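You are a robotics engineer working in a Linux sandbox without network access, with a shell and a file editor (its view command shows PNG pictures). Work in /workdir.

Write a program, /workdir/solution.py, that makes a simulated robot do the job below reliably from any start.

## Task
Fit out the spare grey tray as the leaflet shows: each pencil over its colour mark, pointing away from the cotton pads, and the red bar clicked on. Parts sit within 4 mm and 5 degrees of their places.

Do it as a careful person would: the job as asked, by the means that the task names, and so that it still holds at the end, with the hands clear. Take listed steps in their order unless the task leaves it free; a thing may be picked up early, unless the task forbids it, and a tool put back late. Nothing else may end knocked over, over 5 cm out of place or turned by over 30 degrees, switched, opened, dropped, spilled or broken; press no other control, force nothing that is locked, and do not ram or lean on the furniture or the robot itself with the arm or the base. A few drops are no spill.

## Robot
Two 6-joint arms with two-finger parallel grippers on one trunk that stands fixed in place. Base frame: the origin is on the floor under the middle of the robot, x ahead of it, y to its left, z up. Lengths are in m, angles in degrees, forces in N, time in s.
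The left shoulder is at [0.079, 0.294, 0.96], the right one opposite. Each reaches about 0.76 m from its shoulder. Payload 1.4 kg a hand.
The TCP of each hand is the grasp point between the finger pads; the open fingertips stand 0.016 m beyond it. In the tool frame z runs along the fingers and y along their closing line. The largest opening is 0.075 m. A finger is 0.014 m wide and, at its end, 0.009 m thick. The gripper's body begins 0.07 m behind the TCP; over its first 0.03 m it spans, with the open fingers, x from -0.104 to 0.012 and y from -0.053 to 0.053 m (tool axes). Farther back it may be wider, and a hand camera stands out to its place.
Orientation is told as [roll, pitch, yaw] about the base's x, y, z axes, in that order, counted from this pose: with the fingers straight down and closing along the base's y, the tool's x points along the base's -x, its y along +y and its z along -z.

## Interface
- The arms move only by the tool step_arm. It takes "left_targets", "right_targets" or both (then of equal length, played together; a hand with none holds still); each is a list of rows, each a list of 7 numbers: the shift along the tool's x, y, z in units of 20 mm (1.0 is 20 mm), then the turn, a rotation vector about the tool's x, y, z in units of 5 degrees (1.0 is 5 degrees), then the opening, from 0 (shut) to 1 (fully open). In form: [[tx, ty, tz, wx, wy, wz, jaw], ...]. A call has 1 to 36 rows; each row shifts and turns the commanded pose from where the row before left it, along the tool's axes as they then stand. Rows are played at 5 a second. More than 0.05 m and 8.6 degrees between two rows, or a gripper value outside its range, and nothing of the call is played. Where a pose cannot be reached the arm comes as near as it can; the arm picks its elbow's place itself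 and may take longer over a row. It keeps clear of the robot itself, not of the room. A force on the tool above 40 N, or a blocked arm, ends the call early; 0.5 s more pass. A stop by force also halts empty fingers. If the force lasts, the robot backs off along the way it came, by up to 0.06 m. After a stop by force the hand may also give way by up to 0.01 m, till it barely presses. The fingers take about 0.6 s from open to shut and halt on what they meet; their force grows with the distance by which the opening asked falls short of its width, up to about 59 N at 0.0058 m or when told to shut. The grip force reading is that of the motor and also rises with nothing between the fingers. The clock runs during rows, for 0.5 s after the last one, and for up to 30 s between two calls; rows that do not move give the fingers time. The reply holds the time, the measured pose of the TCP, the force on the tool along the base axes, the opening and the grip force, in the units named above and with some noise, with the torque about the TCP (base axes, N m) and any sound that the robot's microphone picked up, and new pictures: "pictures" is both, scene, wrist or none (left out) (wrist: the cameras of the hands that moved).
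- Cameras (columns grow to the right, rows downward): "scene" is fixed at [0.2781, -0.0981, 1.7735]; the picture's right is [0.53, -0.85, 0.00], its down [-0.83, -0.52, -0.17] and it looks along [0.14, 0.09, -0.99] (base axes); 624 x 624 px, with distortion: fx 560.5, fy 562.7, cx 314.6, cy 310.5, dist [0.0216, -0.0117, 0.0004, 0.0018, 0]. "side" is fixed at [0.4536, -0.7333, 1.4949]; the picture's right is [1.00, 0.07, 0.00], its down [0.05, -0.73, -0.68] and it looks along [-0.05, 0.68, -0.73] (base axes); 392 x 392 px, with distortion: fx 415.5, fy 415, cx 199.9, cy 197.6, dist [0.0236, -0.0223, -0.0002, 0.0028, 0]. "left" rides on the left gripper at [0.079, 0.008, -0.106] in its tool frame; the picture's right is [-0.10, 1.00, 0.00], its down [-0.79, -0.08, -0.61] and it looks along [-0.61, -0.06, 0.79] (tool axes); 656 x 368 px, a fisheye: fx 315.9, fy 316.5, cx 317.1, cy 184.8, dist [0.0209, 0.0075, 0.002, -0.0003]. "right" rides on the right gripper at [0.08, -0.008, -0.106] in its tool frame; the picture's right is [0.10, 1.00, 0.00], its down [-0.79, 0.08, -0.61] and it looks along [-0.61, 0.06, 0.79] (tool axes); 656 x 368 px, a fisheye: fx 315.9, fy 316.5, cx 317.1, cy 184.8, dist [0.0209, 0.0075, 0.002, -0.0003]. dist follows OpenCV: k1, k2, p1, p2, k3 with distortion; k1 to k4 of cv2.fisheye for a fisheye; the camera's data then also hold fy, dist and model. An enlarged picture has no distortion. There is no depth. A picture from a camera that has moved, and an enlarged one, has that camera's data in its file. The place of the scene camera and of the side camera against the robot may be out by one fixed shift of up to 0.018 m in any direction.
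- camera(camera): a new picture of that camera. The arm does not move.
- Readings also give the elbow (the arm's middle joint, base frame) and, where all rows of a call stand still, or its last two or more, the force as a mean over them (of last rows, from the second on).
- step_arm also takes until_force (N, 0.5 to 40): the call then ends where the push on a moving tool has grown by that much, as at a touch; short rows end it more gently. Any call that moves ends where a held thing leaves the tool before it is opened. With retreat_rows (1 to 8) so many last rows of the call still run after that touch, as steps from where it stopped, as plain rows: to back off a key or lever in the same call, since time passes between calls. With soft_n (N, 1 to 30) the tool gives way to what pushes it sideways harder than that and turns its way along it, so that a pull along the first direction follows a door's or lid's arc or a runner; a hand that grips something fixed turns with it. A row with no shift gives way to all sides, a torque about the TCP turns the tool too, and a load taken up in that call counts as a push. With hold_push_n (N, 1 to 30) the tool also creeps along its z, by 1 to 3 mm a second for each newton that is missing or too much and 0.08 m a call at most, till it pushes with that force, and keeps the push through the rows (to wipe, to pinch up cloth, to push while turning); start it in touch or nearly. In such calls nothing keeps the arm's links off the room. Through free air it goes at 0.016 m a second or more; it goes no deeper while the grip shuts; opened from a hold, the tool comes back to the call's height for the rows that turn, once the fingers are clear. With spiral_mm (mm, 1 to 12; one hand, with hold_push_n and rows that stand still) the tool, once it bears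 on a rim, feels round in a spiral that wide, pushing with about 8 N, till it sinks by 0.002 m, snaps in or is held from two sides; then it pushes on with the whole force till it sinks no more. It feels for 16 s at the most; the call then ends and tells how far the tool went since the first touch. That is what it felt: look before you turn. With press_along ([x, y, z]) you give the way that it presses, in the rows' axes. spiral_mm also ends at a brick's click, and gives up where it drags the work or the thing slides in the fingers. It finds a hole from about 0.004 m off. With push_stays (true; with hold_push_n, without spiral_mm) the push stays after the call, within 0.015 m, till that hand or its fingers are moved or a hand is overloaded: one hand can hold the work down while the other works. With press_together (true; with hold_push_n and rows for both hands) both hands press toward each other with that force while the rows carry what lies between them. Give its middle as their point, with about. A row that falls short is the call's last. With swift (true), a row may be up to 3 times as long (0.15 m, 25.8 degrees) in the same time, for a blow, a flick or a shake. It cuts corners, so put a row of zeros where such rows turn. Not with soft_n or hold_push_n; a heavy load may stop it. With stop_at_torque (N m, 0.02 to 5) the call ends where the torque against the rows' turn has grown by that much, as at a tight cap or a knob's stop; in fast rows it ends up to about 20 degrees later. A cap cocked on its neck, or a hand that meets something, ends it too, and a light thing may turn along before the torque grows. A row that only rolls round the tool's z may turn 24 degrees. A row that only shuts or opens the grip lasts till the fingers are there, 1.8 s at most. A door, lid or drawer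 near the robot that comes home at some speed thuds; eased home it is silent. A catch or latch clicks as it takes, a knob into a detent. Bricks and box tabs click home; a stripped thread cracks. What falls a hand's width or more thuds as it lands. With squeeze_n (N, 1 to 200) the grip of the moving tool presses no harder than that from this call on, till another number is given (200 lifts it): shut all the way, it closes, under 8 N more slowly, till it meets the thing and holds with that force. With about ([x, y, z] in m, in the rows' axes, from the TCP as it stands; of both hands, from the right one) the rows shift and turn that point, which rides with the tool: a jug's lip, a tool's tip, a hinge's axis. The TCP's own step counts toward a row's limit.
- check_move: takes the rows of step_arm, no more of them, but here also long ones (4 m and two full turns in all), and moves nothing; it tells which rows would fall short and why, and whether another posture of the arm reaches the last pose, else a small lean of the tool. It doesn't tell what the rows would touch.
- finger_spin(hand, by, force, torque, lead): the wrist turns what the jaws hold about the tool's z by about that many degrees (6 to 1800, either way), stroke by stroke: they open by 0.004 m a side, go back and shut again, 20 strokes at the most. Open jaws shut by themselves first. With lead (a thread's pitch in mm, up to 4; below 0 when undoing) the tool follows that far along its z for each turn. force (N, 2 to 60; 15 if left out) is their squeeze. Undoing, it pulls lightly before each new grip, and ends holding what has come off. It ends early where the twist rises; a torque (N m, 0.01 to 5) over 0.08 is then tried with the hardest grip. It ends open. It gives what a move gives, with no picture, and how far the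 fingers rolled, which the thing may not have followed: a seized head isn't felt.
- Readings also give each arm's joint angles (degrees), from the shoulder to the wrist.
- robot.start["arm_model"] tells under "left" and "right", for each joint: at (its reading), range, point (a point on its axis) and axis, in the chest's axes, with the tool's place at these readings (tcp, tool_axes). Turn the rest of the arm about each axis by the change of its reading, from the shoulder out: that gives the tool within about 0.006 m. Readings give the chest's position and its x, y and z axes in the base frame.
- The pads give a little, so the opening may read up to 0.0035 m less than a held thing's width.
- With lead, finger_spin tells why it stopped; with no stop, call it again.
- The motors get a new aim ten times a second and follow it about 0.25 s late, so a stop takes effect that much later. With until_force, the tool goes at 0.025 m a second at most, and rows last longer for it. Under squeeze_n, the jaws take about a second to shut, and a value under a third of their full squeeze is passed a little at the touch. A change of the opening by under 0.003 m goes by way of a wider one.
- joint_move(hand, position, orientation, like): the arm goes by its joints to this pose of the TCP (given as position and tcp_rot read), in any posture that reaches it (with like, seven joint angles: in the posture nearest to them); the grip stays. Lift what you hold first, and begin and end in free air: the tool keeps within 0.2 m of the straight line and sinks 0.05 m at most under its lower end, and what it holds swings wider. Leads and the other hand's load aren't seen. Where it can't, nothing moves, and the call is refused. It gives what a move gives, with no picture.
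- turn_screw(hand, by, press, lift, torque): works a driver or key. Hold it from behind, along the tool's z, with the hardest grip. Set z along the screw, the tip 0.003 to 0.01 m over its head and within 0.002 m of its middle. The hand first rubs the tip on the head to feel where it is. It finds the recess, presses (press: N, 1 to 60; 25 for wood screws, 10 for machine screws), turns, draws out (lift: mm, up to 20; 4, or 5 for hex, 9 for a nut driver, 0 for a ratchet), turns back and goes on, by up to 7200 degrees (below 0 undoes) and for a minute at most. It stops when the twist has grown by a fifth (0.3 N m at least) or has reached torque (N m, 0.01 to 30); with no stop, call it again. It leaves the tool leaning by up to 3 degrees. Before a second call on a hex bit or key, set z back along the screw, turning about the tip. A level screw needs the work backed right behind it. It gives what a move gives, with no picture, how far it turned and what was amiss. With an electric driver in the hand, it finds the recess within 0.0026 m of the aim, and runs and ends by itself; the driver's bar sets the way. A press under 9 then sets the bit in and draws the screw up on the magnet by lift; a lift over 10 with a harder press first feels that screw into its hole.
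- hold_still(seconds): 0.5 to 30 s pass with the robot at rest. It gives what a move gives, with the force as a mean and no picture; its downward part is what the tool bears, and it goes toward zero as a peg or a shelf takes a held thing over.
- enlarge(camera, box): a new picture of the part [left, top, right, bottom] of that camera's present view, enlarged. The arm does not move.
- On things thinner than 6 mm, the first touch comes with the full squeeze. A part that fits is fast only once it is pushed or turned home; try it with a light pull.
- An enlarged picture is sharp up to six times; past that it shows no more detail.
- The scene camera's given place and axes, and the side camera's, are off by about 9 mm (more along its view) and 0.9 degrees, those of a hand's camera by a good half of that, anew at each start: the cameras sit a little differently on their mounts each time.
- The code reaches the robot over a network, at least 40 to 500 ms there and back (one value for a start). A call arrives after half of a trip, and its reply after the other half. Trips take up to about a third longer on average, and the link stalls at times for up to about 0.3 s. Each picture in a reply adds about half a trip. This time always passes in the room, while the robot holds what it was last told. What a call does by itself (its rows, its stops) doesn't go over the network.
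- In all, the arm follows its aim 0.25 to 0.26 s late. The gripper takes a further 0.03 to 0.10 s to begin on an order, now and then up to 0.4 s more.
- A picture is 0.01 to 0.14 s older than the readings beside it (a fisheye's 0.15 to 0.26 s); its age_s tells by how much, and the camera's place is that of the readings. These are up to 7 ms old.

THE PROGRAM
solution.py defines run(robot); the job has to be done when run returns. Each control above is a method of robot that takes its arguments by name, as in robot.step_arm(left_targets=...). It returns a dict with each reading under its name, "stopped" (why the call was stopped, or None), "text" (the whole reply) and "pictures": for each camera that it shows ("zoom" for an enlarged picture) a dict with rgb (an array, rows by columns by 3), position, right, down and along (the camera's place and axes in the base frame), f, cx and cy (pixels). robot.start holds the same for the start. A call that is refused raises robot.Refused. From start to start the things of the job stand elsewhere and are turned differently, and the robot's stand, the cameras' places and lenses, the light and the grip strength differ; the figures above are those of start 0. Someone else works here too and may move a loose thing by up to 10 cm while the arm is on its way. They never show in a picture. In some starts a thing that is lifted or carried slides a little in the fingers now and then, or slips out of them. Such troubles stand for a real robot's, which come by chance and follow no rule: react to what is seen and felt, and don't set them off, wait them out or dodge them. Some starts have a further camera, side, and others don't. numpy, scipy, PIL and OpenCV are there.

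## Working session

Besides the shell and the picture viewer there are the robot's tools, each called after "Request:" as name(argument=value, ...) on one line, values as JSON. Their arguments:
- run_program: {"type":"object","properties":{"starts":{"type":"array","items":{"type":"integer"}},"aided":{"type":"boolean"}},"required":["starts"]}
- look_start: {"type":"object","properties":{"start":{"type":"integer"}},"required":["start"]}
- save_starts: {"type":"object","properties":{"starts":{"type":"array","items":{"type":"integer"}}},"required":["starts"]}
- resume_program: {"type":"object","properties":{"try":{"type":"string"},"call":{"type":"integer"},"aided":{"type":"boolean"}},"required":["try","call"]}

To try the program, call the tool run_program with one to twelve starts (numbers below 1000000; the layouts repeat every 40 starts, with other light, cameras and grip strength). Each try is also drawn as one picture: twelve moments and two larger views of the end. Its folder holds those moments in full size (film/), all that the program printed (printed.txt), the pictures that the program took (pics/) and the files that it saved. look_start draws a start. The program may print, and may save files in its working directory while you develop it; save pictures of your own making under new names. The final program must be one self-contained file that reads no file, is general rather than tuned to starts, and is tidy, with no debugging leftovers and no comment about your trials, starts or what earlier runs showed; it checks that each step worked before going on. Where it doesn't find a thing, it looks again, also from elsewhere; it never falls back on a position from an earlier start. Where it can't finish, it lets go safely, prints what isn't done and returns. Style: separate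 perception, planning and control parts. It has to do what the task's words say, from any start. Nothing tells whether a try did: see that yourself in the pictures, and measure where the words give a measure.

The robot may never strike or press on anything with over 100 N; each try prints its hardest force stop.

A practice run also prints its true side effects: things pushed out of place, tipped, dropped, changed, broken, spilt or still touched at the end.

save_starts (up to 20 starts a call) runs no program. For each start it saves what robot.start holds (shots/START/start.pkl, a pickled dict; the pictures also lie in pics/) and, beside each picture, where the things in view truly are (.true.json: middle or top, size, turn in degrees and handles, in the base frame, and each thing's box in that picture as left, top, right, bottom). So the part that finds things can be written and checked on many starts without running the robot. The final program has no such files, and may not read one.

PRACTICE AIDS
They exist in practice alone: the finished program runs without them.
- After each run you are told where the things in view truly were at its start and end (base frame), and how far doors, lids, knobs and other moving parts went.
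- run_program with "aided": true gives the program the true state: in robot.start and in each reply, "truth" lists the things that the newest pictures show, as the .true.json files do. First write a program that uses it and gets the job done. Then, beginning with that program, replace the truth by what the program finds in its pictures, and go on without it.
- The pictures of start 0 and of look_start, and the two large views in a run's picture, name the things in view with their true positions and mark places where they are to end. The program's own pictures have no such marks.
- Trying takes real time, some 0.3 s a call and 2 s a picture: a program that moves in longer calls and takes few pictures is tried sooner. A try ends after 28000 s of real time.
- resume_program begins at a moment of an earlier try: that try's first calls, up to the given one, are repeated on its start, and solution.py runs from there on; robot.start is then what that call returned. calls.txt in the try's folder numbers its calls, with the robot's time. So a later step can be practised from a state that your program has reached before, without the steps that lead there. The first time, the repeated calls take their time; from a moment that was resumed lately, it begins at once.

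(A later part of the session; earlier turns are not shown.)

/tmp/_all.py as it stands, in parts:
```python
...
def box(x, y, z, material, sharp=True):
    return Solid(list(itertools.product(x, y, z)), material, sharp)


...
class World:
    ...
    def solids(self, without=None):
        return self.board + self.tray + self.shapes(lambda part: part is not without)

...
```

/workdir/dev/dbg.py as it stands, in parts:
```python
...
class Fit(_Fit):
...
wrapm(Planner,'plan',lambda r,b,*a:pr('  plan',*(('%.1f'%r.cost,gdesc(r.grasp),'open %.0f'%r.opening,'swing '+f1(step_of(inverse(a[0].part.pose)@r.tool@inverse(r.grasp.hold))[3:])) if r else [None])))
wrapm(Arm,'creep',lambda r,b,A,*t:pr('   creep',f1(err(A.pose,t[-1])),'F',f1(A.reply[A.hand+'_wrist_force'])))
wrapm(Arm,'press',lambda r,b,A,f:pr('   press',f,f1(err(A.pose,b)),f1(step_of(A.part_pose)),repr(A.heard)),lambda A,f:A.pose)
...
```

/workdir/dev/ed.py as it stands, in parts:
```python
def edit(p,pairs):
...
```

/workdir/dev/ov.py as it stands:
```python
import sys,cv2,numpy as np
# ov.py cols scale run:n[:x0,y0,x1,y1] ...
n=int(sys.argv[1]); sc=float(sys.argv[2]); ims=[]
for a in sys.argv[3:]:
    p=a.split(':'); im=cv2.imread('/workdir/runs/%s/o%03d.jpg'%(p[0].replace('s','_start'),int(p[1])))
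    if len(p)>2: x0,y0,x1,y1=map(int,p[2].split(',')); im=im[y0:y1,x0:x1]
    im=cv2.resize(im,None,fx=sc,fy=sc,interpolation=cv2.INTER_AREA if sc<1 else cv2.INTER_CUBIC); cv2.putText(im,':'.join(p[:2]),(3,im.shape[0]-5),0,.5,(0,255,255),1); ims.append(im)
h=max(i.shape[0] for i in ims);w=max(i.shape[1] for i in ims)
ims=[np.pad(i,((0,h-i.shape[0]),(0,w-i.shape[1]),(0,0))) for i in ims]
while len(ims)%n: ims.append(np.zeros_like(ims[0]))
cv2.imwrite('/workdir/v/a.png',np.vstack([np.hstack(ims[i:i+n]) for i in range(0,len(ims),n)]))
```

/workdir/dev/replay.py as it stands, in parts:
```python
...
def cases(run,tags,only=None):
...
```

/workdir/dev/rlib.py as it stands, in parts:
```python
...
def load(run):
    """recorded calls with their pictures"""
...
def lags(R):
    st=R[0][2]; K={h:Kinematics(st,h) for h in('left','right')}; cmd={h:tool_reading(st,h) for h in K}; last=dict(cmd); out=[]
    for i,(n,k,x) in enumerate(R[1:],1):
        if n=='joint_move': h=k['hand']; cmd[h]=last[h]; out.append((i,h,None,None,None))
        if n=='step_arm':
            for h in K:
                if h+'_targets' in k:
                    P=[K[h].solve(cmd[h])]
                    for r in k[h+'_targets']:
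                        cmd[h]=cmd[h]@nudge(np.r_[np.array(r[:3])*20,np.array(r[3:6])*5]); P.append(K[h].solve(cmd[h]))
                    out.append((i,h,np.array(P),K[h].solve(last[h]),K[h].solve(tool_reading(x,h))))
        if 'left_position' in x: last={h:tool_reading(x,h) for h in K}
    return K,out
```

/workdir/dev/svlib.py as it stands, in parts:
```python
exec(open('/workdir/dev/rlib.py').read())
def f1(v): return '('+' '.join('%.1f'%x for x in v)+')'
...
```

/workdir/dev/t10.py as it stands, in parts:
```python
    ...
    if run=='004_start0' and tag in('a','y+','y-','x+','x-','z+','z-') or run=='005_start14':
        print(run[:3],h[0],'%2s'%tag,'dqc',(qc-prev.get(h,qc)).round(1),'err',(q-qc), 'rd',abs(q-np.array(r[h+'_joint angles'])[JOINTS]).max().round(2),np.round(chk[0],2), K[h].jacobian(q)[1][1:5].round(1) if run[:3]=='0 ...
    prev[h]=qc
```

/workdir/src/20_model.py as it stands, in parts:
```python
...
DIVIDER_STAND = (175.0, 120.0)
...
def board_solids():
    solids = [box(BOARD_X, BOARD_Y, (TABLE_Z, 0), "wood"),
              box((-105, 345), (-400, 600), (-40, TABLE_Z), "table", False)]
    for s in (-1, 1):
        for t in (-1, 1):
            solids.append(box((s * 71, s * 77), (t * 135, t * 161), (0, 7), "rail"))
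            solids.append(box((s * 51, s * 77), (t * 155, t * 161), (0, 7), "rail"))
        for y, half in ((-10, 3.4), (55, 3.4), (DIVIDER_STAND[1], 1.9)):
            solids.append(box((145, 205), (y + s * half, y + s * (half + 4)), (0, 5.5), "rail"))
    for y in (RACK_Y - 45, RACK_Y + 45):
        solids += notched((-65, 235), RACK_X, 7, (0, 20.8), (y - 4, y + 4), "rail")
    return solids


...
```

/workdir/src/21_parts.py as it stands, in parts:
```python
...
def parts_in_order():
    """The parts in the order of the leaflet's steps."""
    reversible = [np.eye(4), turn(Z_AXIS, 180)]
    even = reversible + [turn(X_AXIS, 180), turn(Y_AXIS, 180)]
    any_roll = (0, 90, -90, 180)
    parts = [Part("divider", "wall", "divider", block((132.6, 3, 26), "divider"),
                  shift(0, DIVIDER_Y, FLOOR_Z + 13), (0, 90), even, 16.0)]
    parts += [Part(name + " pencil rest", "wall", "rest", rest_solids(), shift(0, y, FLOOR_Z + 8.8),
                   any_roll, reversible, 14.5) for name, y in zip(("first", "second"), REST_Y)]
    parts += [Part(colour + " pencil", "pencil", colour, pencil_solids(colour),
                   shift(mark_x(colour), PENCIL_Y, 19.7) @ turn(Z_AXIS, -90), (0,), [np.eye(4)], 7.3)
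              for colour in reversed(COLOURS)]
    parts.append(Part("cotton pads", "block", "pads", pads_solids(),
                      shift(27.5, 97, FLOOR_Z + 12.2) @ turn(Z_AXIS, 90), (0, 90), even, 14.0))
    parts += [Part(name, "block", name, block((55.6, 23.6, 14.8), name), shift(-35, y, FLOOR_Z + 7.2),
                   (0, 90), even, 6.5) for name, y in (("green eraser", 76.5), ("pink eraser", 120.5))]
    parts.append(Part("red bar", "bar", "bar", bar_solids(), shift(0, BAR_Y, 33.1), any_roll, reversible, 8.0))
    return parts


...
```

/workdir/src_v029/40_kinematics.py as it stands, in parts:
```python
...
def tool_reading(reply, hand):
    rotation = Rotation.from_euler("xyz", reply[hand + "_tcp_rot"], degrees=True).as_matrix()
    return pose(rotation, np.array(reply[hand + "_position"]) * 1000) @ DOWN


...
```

```bash
cd /workdir; cat > dev/h1.py <<'E'
exec(open('/workdir/dev/replay.py').read())
res={}
for run in ('032s12','032s27'):
  for s,v,L,part,arm,T in cases(run,('track',)):
    if part.name!='divider': continue
    for name,y,half in(('div',120,1.9),('r1',-10,3.4),('r2',55,3.4)):
      for h in (5.5,7,8,9,10,11,12,13):
        so=[box((145,205),(y+q*half,y+q*(half+4)),(0,h),'rail') for q in(-1,1)]
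        sc=[b for b in L.world.solids() if not(b.material=='rail' and abs(b.corners[:,1].mean()-y)<9 and b.corners[:,0].min()>140)]+v.hand
        f=Fit([v],so,np.eye(4),np.eye(6)*0.01,sc,2.9)
        r=res.setdefault((name,h),[0,0]); r[0]+=f.count; r[1]+=f.missed
for k,r in res.items(): print(k,r,'%.2f'%(r[0]/sum(r)))
E
python dev/h1.py
```

```text
('div', 5.5) [np.int64(407), np.int64(38)] 0.91
('div', 7) [np.int64(446), np.int64(24)] 0.95
('div', 8) [np.int64(461), np.int64(20)] 0.96
('div', 9) [np.int64(459), np.int64(26)] 0.95
('div', 10) [np.int64(420), np.int64(55)] 0.88
('div', 11) [np.int64(379), np.int64(89)] 0.81
('div', 12) [np.int64(349), np.int64(114)] 0.75
('div', 13) [np.int64(346), np.int64(132)] 0.72
('r1', 5.5) [np.int64(611), np.int64(172)] 0.78
('r1', 7) [np.int64(539), np.int64(195)] 0.73
('r1', 8) [np.int64(499), np.int64(233)] 0.68
('r1', 9) [np.int64(417), np.int64(239)] 0.64
('r1', 10) [np.int64(343), np.int64(243)] 0.59
('r1', 11) [np.int64(298), np.int64(237)] 0.56
('r1', 12) [np.int64(271), np.int64(231)] 0.54
('r1', 13) [np.int64(261), np.int64(246)] 0.51
('r2', 5.5) [np.int64(528), np.int64(194)] 0.73
('r2', 7) [np.int64(465), np.int64(216)] 0.68
('r2', 8) [np.int64(394), np.int64(242)] 0.62
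('r2', 9) [np.int64(376), np.int64(253)] 0.60
('r2', 10) [np.int64(376), np.int64(249)] 0.60
('r2', 11) [np.int64(340), np.int64(246)] 0.58
('r2', 12) [np.int64(312), np.int64(251)] 0.55
('r2', 13) [np.int64(315), np.int64(261)] 0.55
```

```bash
cd /workdir; python - <<'E'
exec(open('dev/ed.py').read())
edit('src/20_model.py',[("""        for y, half in ((-10, 3.4), (55, 3.4), (DIVIDER_STAND[1], 1.9)):
            solids.append(box((145, 205), (y + s * half, y + s * (half + 4)), (0, 5.5), "rail"))""",
"""        for y, half, top in ((-10, 3.4, 5.5), (55, 3.4, 5.5), (DIVIDER_STAND[1], 1.9, 8.2)):
            solids.append(box((145, 205), (y + s * half, y + s * (half + 4)), (0, top), "rail"))""")])
edit('src/21_parts.py',[("even, 16.0)]","even, 13.0)]")])
E
grep -B3 "divider: it does not sit" runs/032_start2[14]/out.txt | cut -c1-170; sed -n '/===== pink eraser/,$p' runs/032_start14/out.txt | grep -v EXTRA | cut -c1-150 | head -60
```

```text
runs/032_start21/out.txt-[60 163]  look l 0.84 263  (2.1 -0.5 -0.8) open 74.9
runs/032_start21/out.txt-[60 163]   in_place divider sh 1.00 n 60 g -0.10 d (0.0 -3.6 -5.6 0.0 -0.1 0.1)   TRUE-est (-0.0 4.1 5.5) tilt 0 h26
runs/032_start21/out.txt-[60 163]   SEEN divider False (0.0 -3.6 -5.6 0.0 -0.1 0.1) TRUE (0.0 0.5 -0.1) tilt 0 h26
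runs/032_start21/out.txt:[60 163] PRINT divider: it does not sit in its place
--
runs/032_start24/out.txt-[62 150]  look l 0.91 291  (-0.7 -1.5 1.2) open 75.0
runs/032_start24/out.txt-[62 150]   in_place divider sh 1.00 n 63 g -0.09 d (0.0 -3.4 -5.4 -0.0 -0.2 0.1)   TRUE-est (-0.0 3.9 5.3) tilt 0 h26
runs/032_start24/out.txt-[62 150]   SEEN divider False (0.0 -3.4 -5.4 -0.0 -0.2 0.1) TRUE (0.0 0.5 -0.1) tilt 0 h26
runs/032_start24/out.txt:[62 150] PRINT divider: it does not sit in its place
[417 1091] ===== pink eraser r2045
[417 1091]   plan 20.4 r tip(-11.5 0.0 2.3) z(3.4 -0.0 -9.4) w23.6 open 44 swing (0.0 -0.0 15.0)
[419 1112]  look r 0.95 290  (0.1 0.7 -0.1) open 75.0
[419 1112]   track pink eraser sh 1.00 n 52 g 0.85 d (-2.3 -1.2 -0.4 -0.3 -0.1 -0.5)  WIDE TRUE-est (0.0 -0.2 0.0) tilt 0 h15
[419 1112]   plan 29.8 r tip(-11.5 0.0 2.3) z(3.4 -0.0 -9.4) w23.6 open 59 swing (12.3 5.1 44.8)
[420 1134]    jaw 62.0 -> 62.0 0.0 (-0.7 1.6 -0.3)
[422 1137]  look r 0.94 594  (0.1 0.6 0.3) open 62.0
[422 1137]   track pink eraser sh 1.00 n 43 g 0.94 d (0.3 0.2 -0.6 -0.1 -0.3 -0.3)   TRUE-est (0.1 -0.6 0.7) tilt 0 h15
[422 1137]   plan 30.2 r tip(-11.5 0.0 2.3) z(3.4 -0.0 -9.4) w23.6 open 59 swing (12.3 5.1 44.8)
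[423 1157]    jaw 59.2 -> 59.2 0.0 (-0.6 0.1 -0.1)
[425 1160]    creep (-0.2 0.9 1.1 0.1 -0.2 -0.1) F (-0.8 0.3 3.6)
[426 1161]    creep (-0.6 1.2 4.1 0.6 0.1 0.3) F (-0.4 -1.3 7.1)
[427 1163]    jaw 0.0 -> 25.5 23.2 (0.4 0.3 0.6)
[428 1165]    creep (0.8 -0.0 0.0 -0.0 -0.2 -0.0) F (0.1 -0.9 -1.5)
[431 1173]  look r 0.93 888  (1.7 0.6 -2.7) open 24.4
[431 1173]   in_hand pink eraser sh 0.49 n 22 g 0.66 d (9.8 -0.9 1.4 -0.1 -0.4 -0.8)   TRUE-est (-1.8 0.4 -0.5) tilt 19 h33
[433 1180]  look r 0.78 646  MULTI (-19.6 9.2 -5.8) open 23.6
[433 1180]   in_hand pink eraser sh 0.85 n 40 g 0.81 d (1.7 -0.4 0.2 -0.1 -0.2 -0.7)   TRUE-est (14.1 -10.5 4.5) tilt 7 h22
[435 1187]  look r 0.87 472  (7.1 3.0 1.4) open 23.7
[435 1187]   in_hand pink eraser sh 0.96 n 45 g 0.91 d (0.2 0.1 -0.2 -0.0 -0.0 -0.2)   TRUE-est (8.2 -12.3 0.1) tilt 3 h18
[437 1190]  look r 0.85 432  (-0.6 -0.8 -2.1) open 23.7
[437 1190]   in_hand pink eraser sh 1.00 n 48 g 0.92 d (0.0 0.0 -0.2 -0.0 -0.1 -0.3)   TRUE-est (16.7 -8.0 4.5) tilt 5 h20
[439 1193]  look r 0.86 457  (8.9 5.4 5.3) open 23.7
[439 1193]   in_hand pink eraser sh 0.94 n 45 g 0.90 d (-0.1 0.0 -0.1 -0.0 -0.1 -0.0)   TRUE-est (16.8 -7.8 5.4) tilt 9 h24
[439 1193] PRINT pink eraser: it does not keep still in the hand
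[439 1193]   free_hands
[440 1197] STOPPED stopped in row 9 (right hand): the arm was blocked; the commanded pose is now the measured one
[441 1198] PRINT pink eraser: stopped in row 9 (right hand): the arm was blocked; the commanded pose is now the measured one
[441 1198]   free_hands
[442 1201] STOPPED stopped in row 14 (right hand): the force on the tool passed its limit at 40 N (the readings are from after the stop); the commande
[443 1202] PRINT pink eraser: stopped in row 14 (right hand): the force on the tool passed its limit at 40 N (the readings are from after the stop); t
[443 1202]   free_hands
[444 1205] STOPPED stopped in row 12 (right hand): the force on the tool passed its limit at 40 N (the readings are from after the stop); the commande
[445 1206] PRINT pink eraser: stopped in row 12 (right hand): the force on the tool passed its limit at 40 N (the readings are from after the stop); t
[445 1206]   free_hands
[446 1209] STOPPED stopped in row 13 (right hand): the force on the tool passed its limit at 40 N (the readings are from after the stop); the commande
[447 1210] PRINT pink eraser: stopped in row 13 (right hand): the force on the tool passed its limit at 40 N (the readings are from after the stop); t
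[447 1210]   free_hands
[448 1214] STOPPED stopped in row 20 (right hand): the force on the tool passed its limit at 40 N (the readings are from after the stop); the commande
[449 1215] PRINT pink eraser: stopped in row 20 (right hand): the force on the tool passed its limit at 40 N (the readings are from after the stop); t
[449 1215] PRINT Given up at: pink eraser
[449 1215]   free_hands
[450 1219] STOPPED stopped in row 17 (right hand): the force on the tool passed its limit at 40 N (the readings are from after the stop); the commande
[451 1220] PRINT withdrawing: stopped in row 17 (right hand): the force on the tool passed its limit at 40 N (the readings are from after the stop); t
[451 1220]   free_hands
[452 1223] STOPPED stopped in row 10 (right hand): the force on the tool passed its limit at 40 N (the readings are from after the stop); the commande
[453 1224] PRINT withdrawing: stopped in row 10 (right hand): the force on the tool passed its limit at 40 N (the readings are from after the stop); t
[453 1224]   free_hands
[454 1228] STOPPED stopped in row 18 (right hand): the force on the tool passed its limit at 40 N (the readings are from after the stop); the commande
[455 1229] PRINT withdrawing: stopped in row 18 (right hand): the force on the tool passed its limit at 40 N (the readings are from after the stop); t
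[455 1229] PRINT Not done: the hands are not clear
[455 1229] PRINT Not done: pink eraser, red bar
[455 1229] END r2268
```

```bash
cd /workdir; cat > dev/j1.py <<'E'
exec(open('/workdir/dev/rlib.py').read())
R=load(sys.argv[1].replace('s','_start')); h=sys.argv[2]
np.set_printoptions(precision=0,suppress=True,linewidth=200)
for i in range(int(sys.argv[3]),int(sys.argv[4])):
    n,k,x=R[i]
    if h+'_position' in x: print(i,n[:5],len(k.get(h+'_targets',[])),np.array(x[h+'_position'])*1000,np.array(x[h+'_tcp_rot']),np.array(x[h+'_joint angles']),np.array(x[h+'_elbow'])*1000,np.array(x[h+'_wrist_force']))
E
python dev/j1.py 032s14 right 417 446; python dev/ov.py 2 0.7 032s14:422 032s14:431 032s14:433 032s14:439; grep -n "" runs/032_start14/out.txt | sed -n 1,32p | cut -c1-120
```

```text
417 step_ 1 [292.  -4. 874.] [ -6. -40. 149.] [  40.   30.    0.   94.   65.   50. -110.] [ 178. -202. 1190.] [-1.  0. -1.]
418 step_ 31 [ 282. -274.  820.] [  5.  18. -90.] [-18.   6.   0. 145.  30.  71.  72.] [ 103. -316. 1224.] [ 2. -0.  0.]
419 step_ 1 [ 284. -273.  820.] [  6.  18. -90.] [-18.   6.   0. 145.  29.  71.  73.] [ 103. -316. 1224.] [ 1.  0. -1.]
420 step_ 2 [ 283. -271.  820.] [  5.  18. -90.] [-17.   6.   0. 145.  29.  71.  73.] [ 106. -314. 1226.] [ 0. -1. -0.]
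421 step_ 7 [ 244. -259.  811.] [-10.  17. -66.] [ -7.  17.   0. 134.  46.  80.  56.] [ 157. -310. 1210.] [ 2.  0. -1.]
422 step_ 1 [ 243. -258.  812.] [ -9.  17. -66.] [ -7.  17.   0. 134.  46.  80.  56.] [ 157. -308. 1213.] [ 0.  0. -1.]
423 step_ 2 [ 242. -258.  812.] [-10.  17. -66.] [ -7.  17.   0. 134.  46.  80.  56.] [ 157. -308. 1213.] [ 1. -1. -1.]
424 step_ 4 [ 232. -253.  783.] [ -9.  18. -66.] [ -6.  21.   0. 138.  37.  80.  57.] [ 175. -315. 1205.] [ 0. -0.  0.]
425 step_ 5 [ 231. -256.  768.] [ -9.  17. -66.] [ -7.  24.   0. 140.  33.  80.  56.] [ 188. -315. 1202.] [-1.  0.  4.]
426 step_ 2 [ 231. -256.  767.] [ -9.  18. -66.] [ -7.  25.   0. 139.  33.  80.  56.] [ 193. -319. 1199.] [-0. -1.  7.]
427 step_ 2 [ 231. -256.  767.] [ -9.  18. -66.] [ -7.  25.   0. 139.  34.  80.  56.] [ 193. -319. 1199.] [ 1. -2.  3.]
428 step_ 3 [ 232. -256.  776.] [ -9.  18. -66.] [ -7.  23.   0. 139.  36.  80.  56.] [ 185. -316. 1201.] [ 0. -1. -2.]
429 step_ 4 [ 234. -256.  806.] [ -9.  18. -66.] [ -7.  17.   0. 137.  43.  80.  56.] [ 154. -311. 1212.] [-0.  0. -1.]
430 step_ 15 [233.  95. 832.] [ 7. 32.  2.] [52. 64.  0. 53. 80. 61. 48.] [ 217.  -98. 1074.] [-0. -1. -0.]
431 step_ 1 [237.  97. 830.] [ 8. 32.  2.] [52. 65.  0. 52. 79. 61. 47.] [ 220.  -98. 1073.] [-3. -3. -1.]
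432 step_ 13 [430. -90. 800.] [-2. 13. 58.] [ 35.  67.   0.  46.  78.  97. -23.] [ 277. -151. 1066.] [-3. -2. -0.]
433 step_ 1 [430. -90. 799.] [-2. 13. 58.] [ 35.  67.   0.  47.  78.  97. -23.] [ 277. -151. 1066.] [-2. -1.  0.]
434 step_ 4 [461. -89. 798.] [-4.  9. 57.] [ 33.  69.   0.  41.  77.  98. -24.] [ 283. -155. 1053.] [-6. -3. -2.]
435 step_ 1 [466. -86. 795.] [-5.  8. 57.] [ 33.  70.   0.  39.  76.  98. -24.] [ 287. -154. 1048.] [1. 1. 1.]
436 step_ 4 [468. -82. 792.] [-5.  8. 57.] [ 33.  71.   0.  38.  76.  97. -24.] [ 289. -152. 1046.] [ 3.  2. -2.]
437 step_ 1 [475. -76. 797.] [-6.  5. 57.] [ 33.  71.   0.  37.  75.  98. -24.] [ 283. -152. 1048.] [-2. -2. -0.]
438 step_ 4 [483. -73. 807.] [-7.  4. 58.] [ 33.  70.   0.  36.  75.  98. -25.] [ 282. -153. 1050.] [-5. -3. -2.]
439 step_ 2 [496. -66. 816.] [-8.  0. 57.] [ 33.  70.   0.  34.  74.  98. -25.] [ 289. -153. 1052.] [-4. -4. -0.]
440 step_ 9 [530. -48. 801.] [-13.  -7.  58.] [ 33.  72.   0.  33.  64.  99. -25.] [ 286. -150. 1043.] [ 4.  2. -2.]
441 joint 0 [521. -53. 781.] [-11.  -4.  58.] [ 33.  75.   0.  31.  66.  99. -25.] [ 292. -150. 1028.] [ 5.  3. -2.]
442 step_ 17 [505. -64. 771.] [-10.   0.  58.] [ 33.  75.   0.  33.  68.  99. -25.] [ 292. -150. 1028.] [3. 2. 0.]
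443 joint 0 [506. -62. 769.] [-10.   0.  58.] [ 33.  76.   0.  31.  69.  99. -25.] [ 293. -148. 1024.] [3. 2. 0.]
444 step_ 19 [506. -64. 778.] [-10.   0.  58.] [ 33.  75.   0.  32.  69.  99. -26.] [ 291. -148. 1027.] [-2. -1.  2.]
445 joint 0 [505. -65. 771.] [-10.   1.  58.] [ 33.  76.   0.  32.  69.  99. -26.] [ 291. -153. 1028.] [ 4.  3. -0.]
1:[11 10] survey scene (249.4 -63.0 746.9 0.1 0.1 -0.8)
2:[11 10]   located first pencil rest (201.0 76.8 8.8 0.1 0.2 170.0) False
3:[11 10]   located second pencil rest (150.0 -107.0 8.8 0.2 0.2 72.9) False
4:[11 10]   located cotton pads (43.6 -343.4 7.4 4.7 -4.4 142.9) False
5:[11 10]   located green eraser (48.9 -260.9 7.3 -0.9 -0.3 6.1) False
6:[11 10]   located pink eraser (32.0 -196.9 7.3 -0.9 -0.7 75.9) False
7:[11 10]   located red bar (286.1 -107.9 -2.4 76.5 73.4 63.4) False
8:[14 48]  look l 0.75 718  (-8.2 3.3 -1.0) open 75.2
9:[16 54]  look l 0.87 283  (15.1 1.6 -1.5) open 75.2
10:[18 58]  look l 0.84 407  (-0.5 -0.9 0.2) open 75.2
11:[20 62]  look l 0.91 839  (2.1 0.2 -0.5) open 75.2
12:[22 67]  look l 0.85 316  (0.1 -0.5 -1.7) open 75.2
13:[22 67] mount (1.7 -4.7 -8.0 -0.4 0.0 -0.1) off (0.8 0.6 -0.3 3.0 -1.0 -0.4)
14:[27 86]  look r 0.38 200 UNFIXED MULTI (0.3 -0.2 0.0) open 74.9
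15:[29 92]  look r 0.46 207 UNFIXED MULTI (-0.3 -0.1 -0.2) open 74.9
16:[31 101]  look r 0.79 642  MULTI (1.5 -35.5 -5.4) open 74.9
17:[31 101] PRINT right camera: the board does not show where it should
18:[31 101]   free_hands
19:[33 110]  look r 0.78 469  (3.0 1.3 -2.6) open 74.9
20:[35 116]  look r 0.88 667  (4.8 1.6 1.0) open 74.9
21:[37 121]  look r 0.87 283  (0.0 -0.2 0.3) open 74.9
22:[39 125]  look r 0.84 439  (0.9 0.1 -1.6) open 74.9
23:[41 130]  look r 0.84 239  (1.7 0.4 0.4) open 74.9
24:[41 130] mount (-0.4 -0.1 -0.1 -0.3 -0.1 0.1) off (0.1 -0.3 0.5 3.8 0.6 -1.2)
25:[41 130] ===== divider r255
26:[41 130]   plan 7.8 l tip(29.0 0.0 -2.3) z(-1.7 0.0 -9.8) w3.0 open 20 swing (-7.0 0.0 -0.0)
27:[46 150]  look l 0.89 531  (-0.9 -1.4 0.7) open 75.2
28:[46 150]   track divider sh 0.83 n 67 g 0.04 d (0.1 0.2 -0.0 0.0 0.0 0.1)   TRUE-est (-0.0 -0.1 0.0) tilt 0 h26
29:[46 150]   plan 7.8 l tip(29.0 0.0 -2.3) z(-1.7 0.0 -9.8) w3.0 open 20 swing (-7.0 -0.0 -0.0)
30:[47 156]    jaw 20.0 -> 20.2 0.2 (0.5 -0.2 1.6)
31:[49 159]    creep (-0.4 -0.6 2.7 0.2 0.1 -0.0) F (-1.4 1.0 1.1)
32:[50 160]    creep (-1.1 -0.7 1.1 -0.0 0.3 0.0) F (2.7 -0.5 0.9)
```

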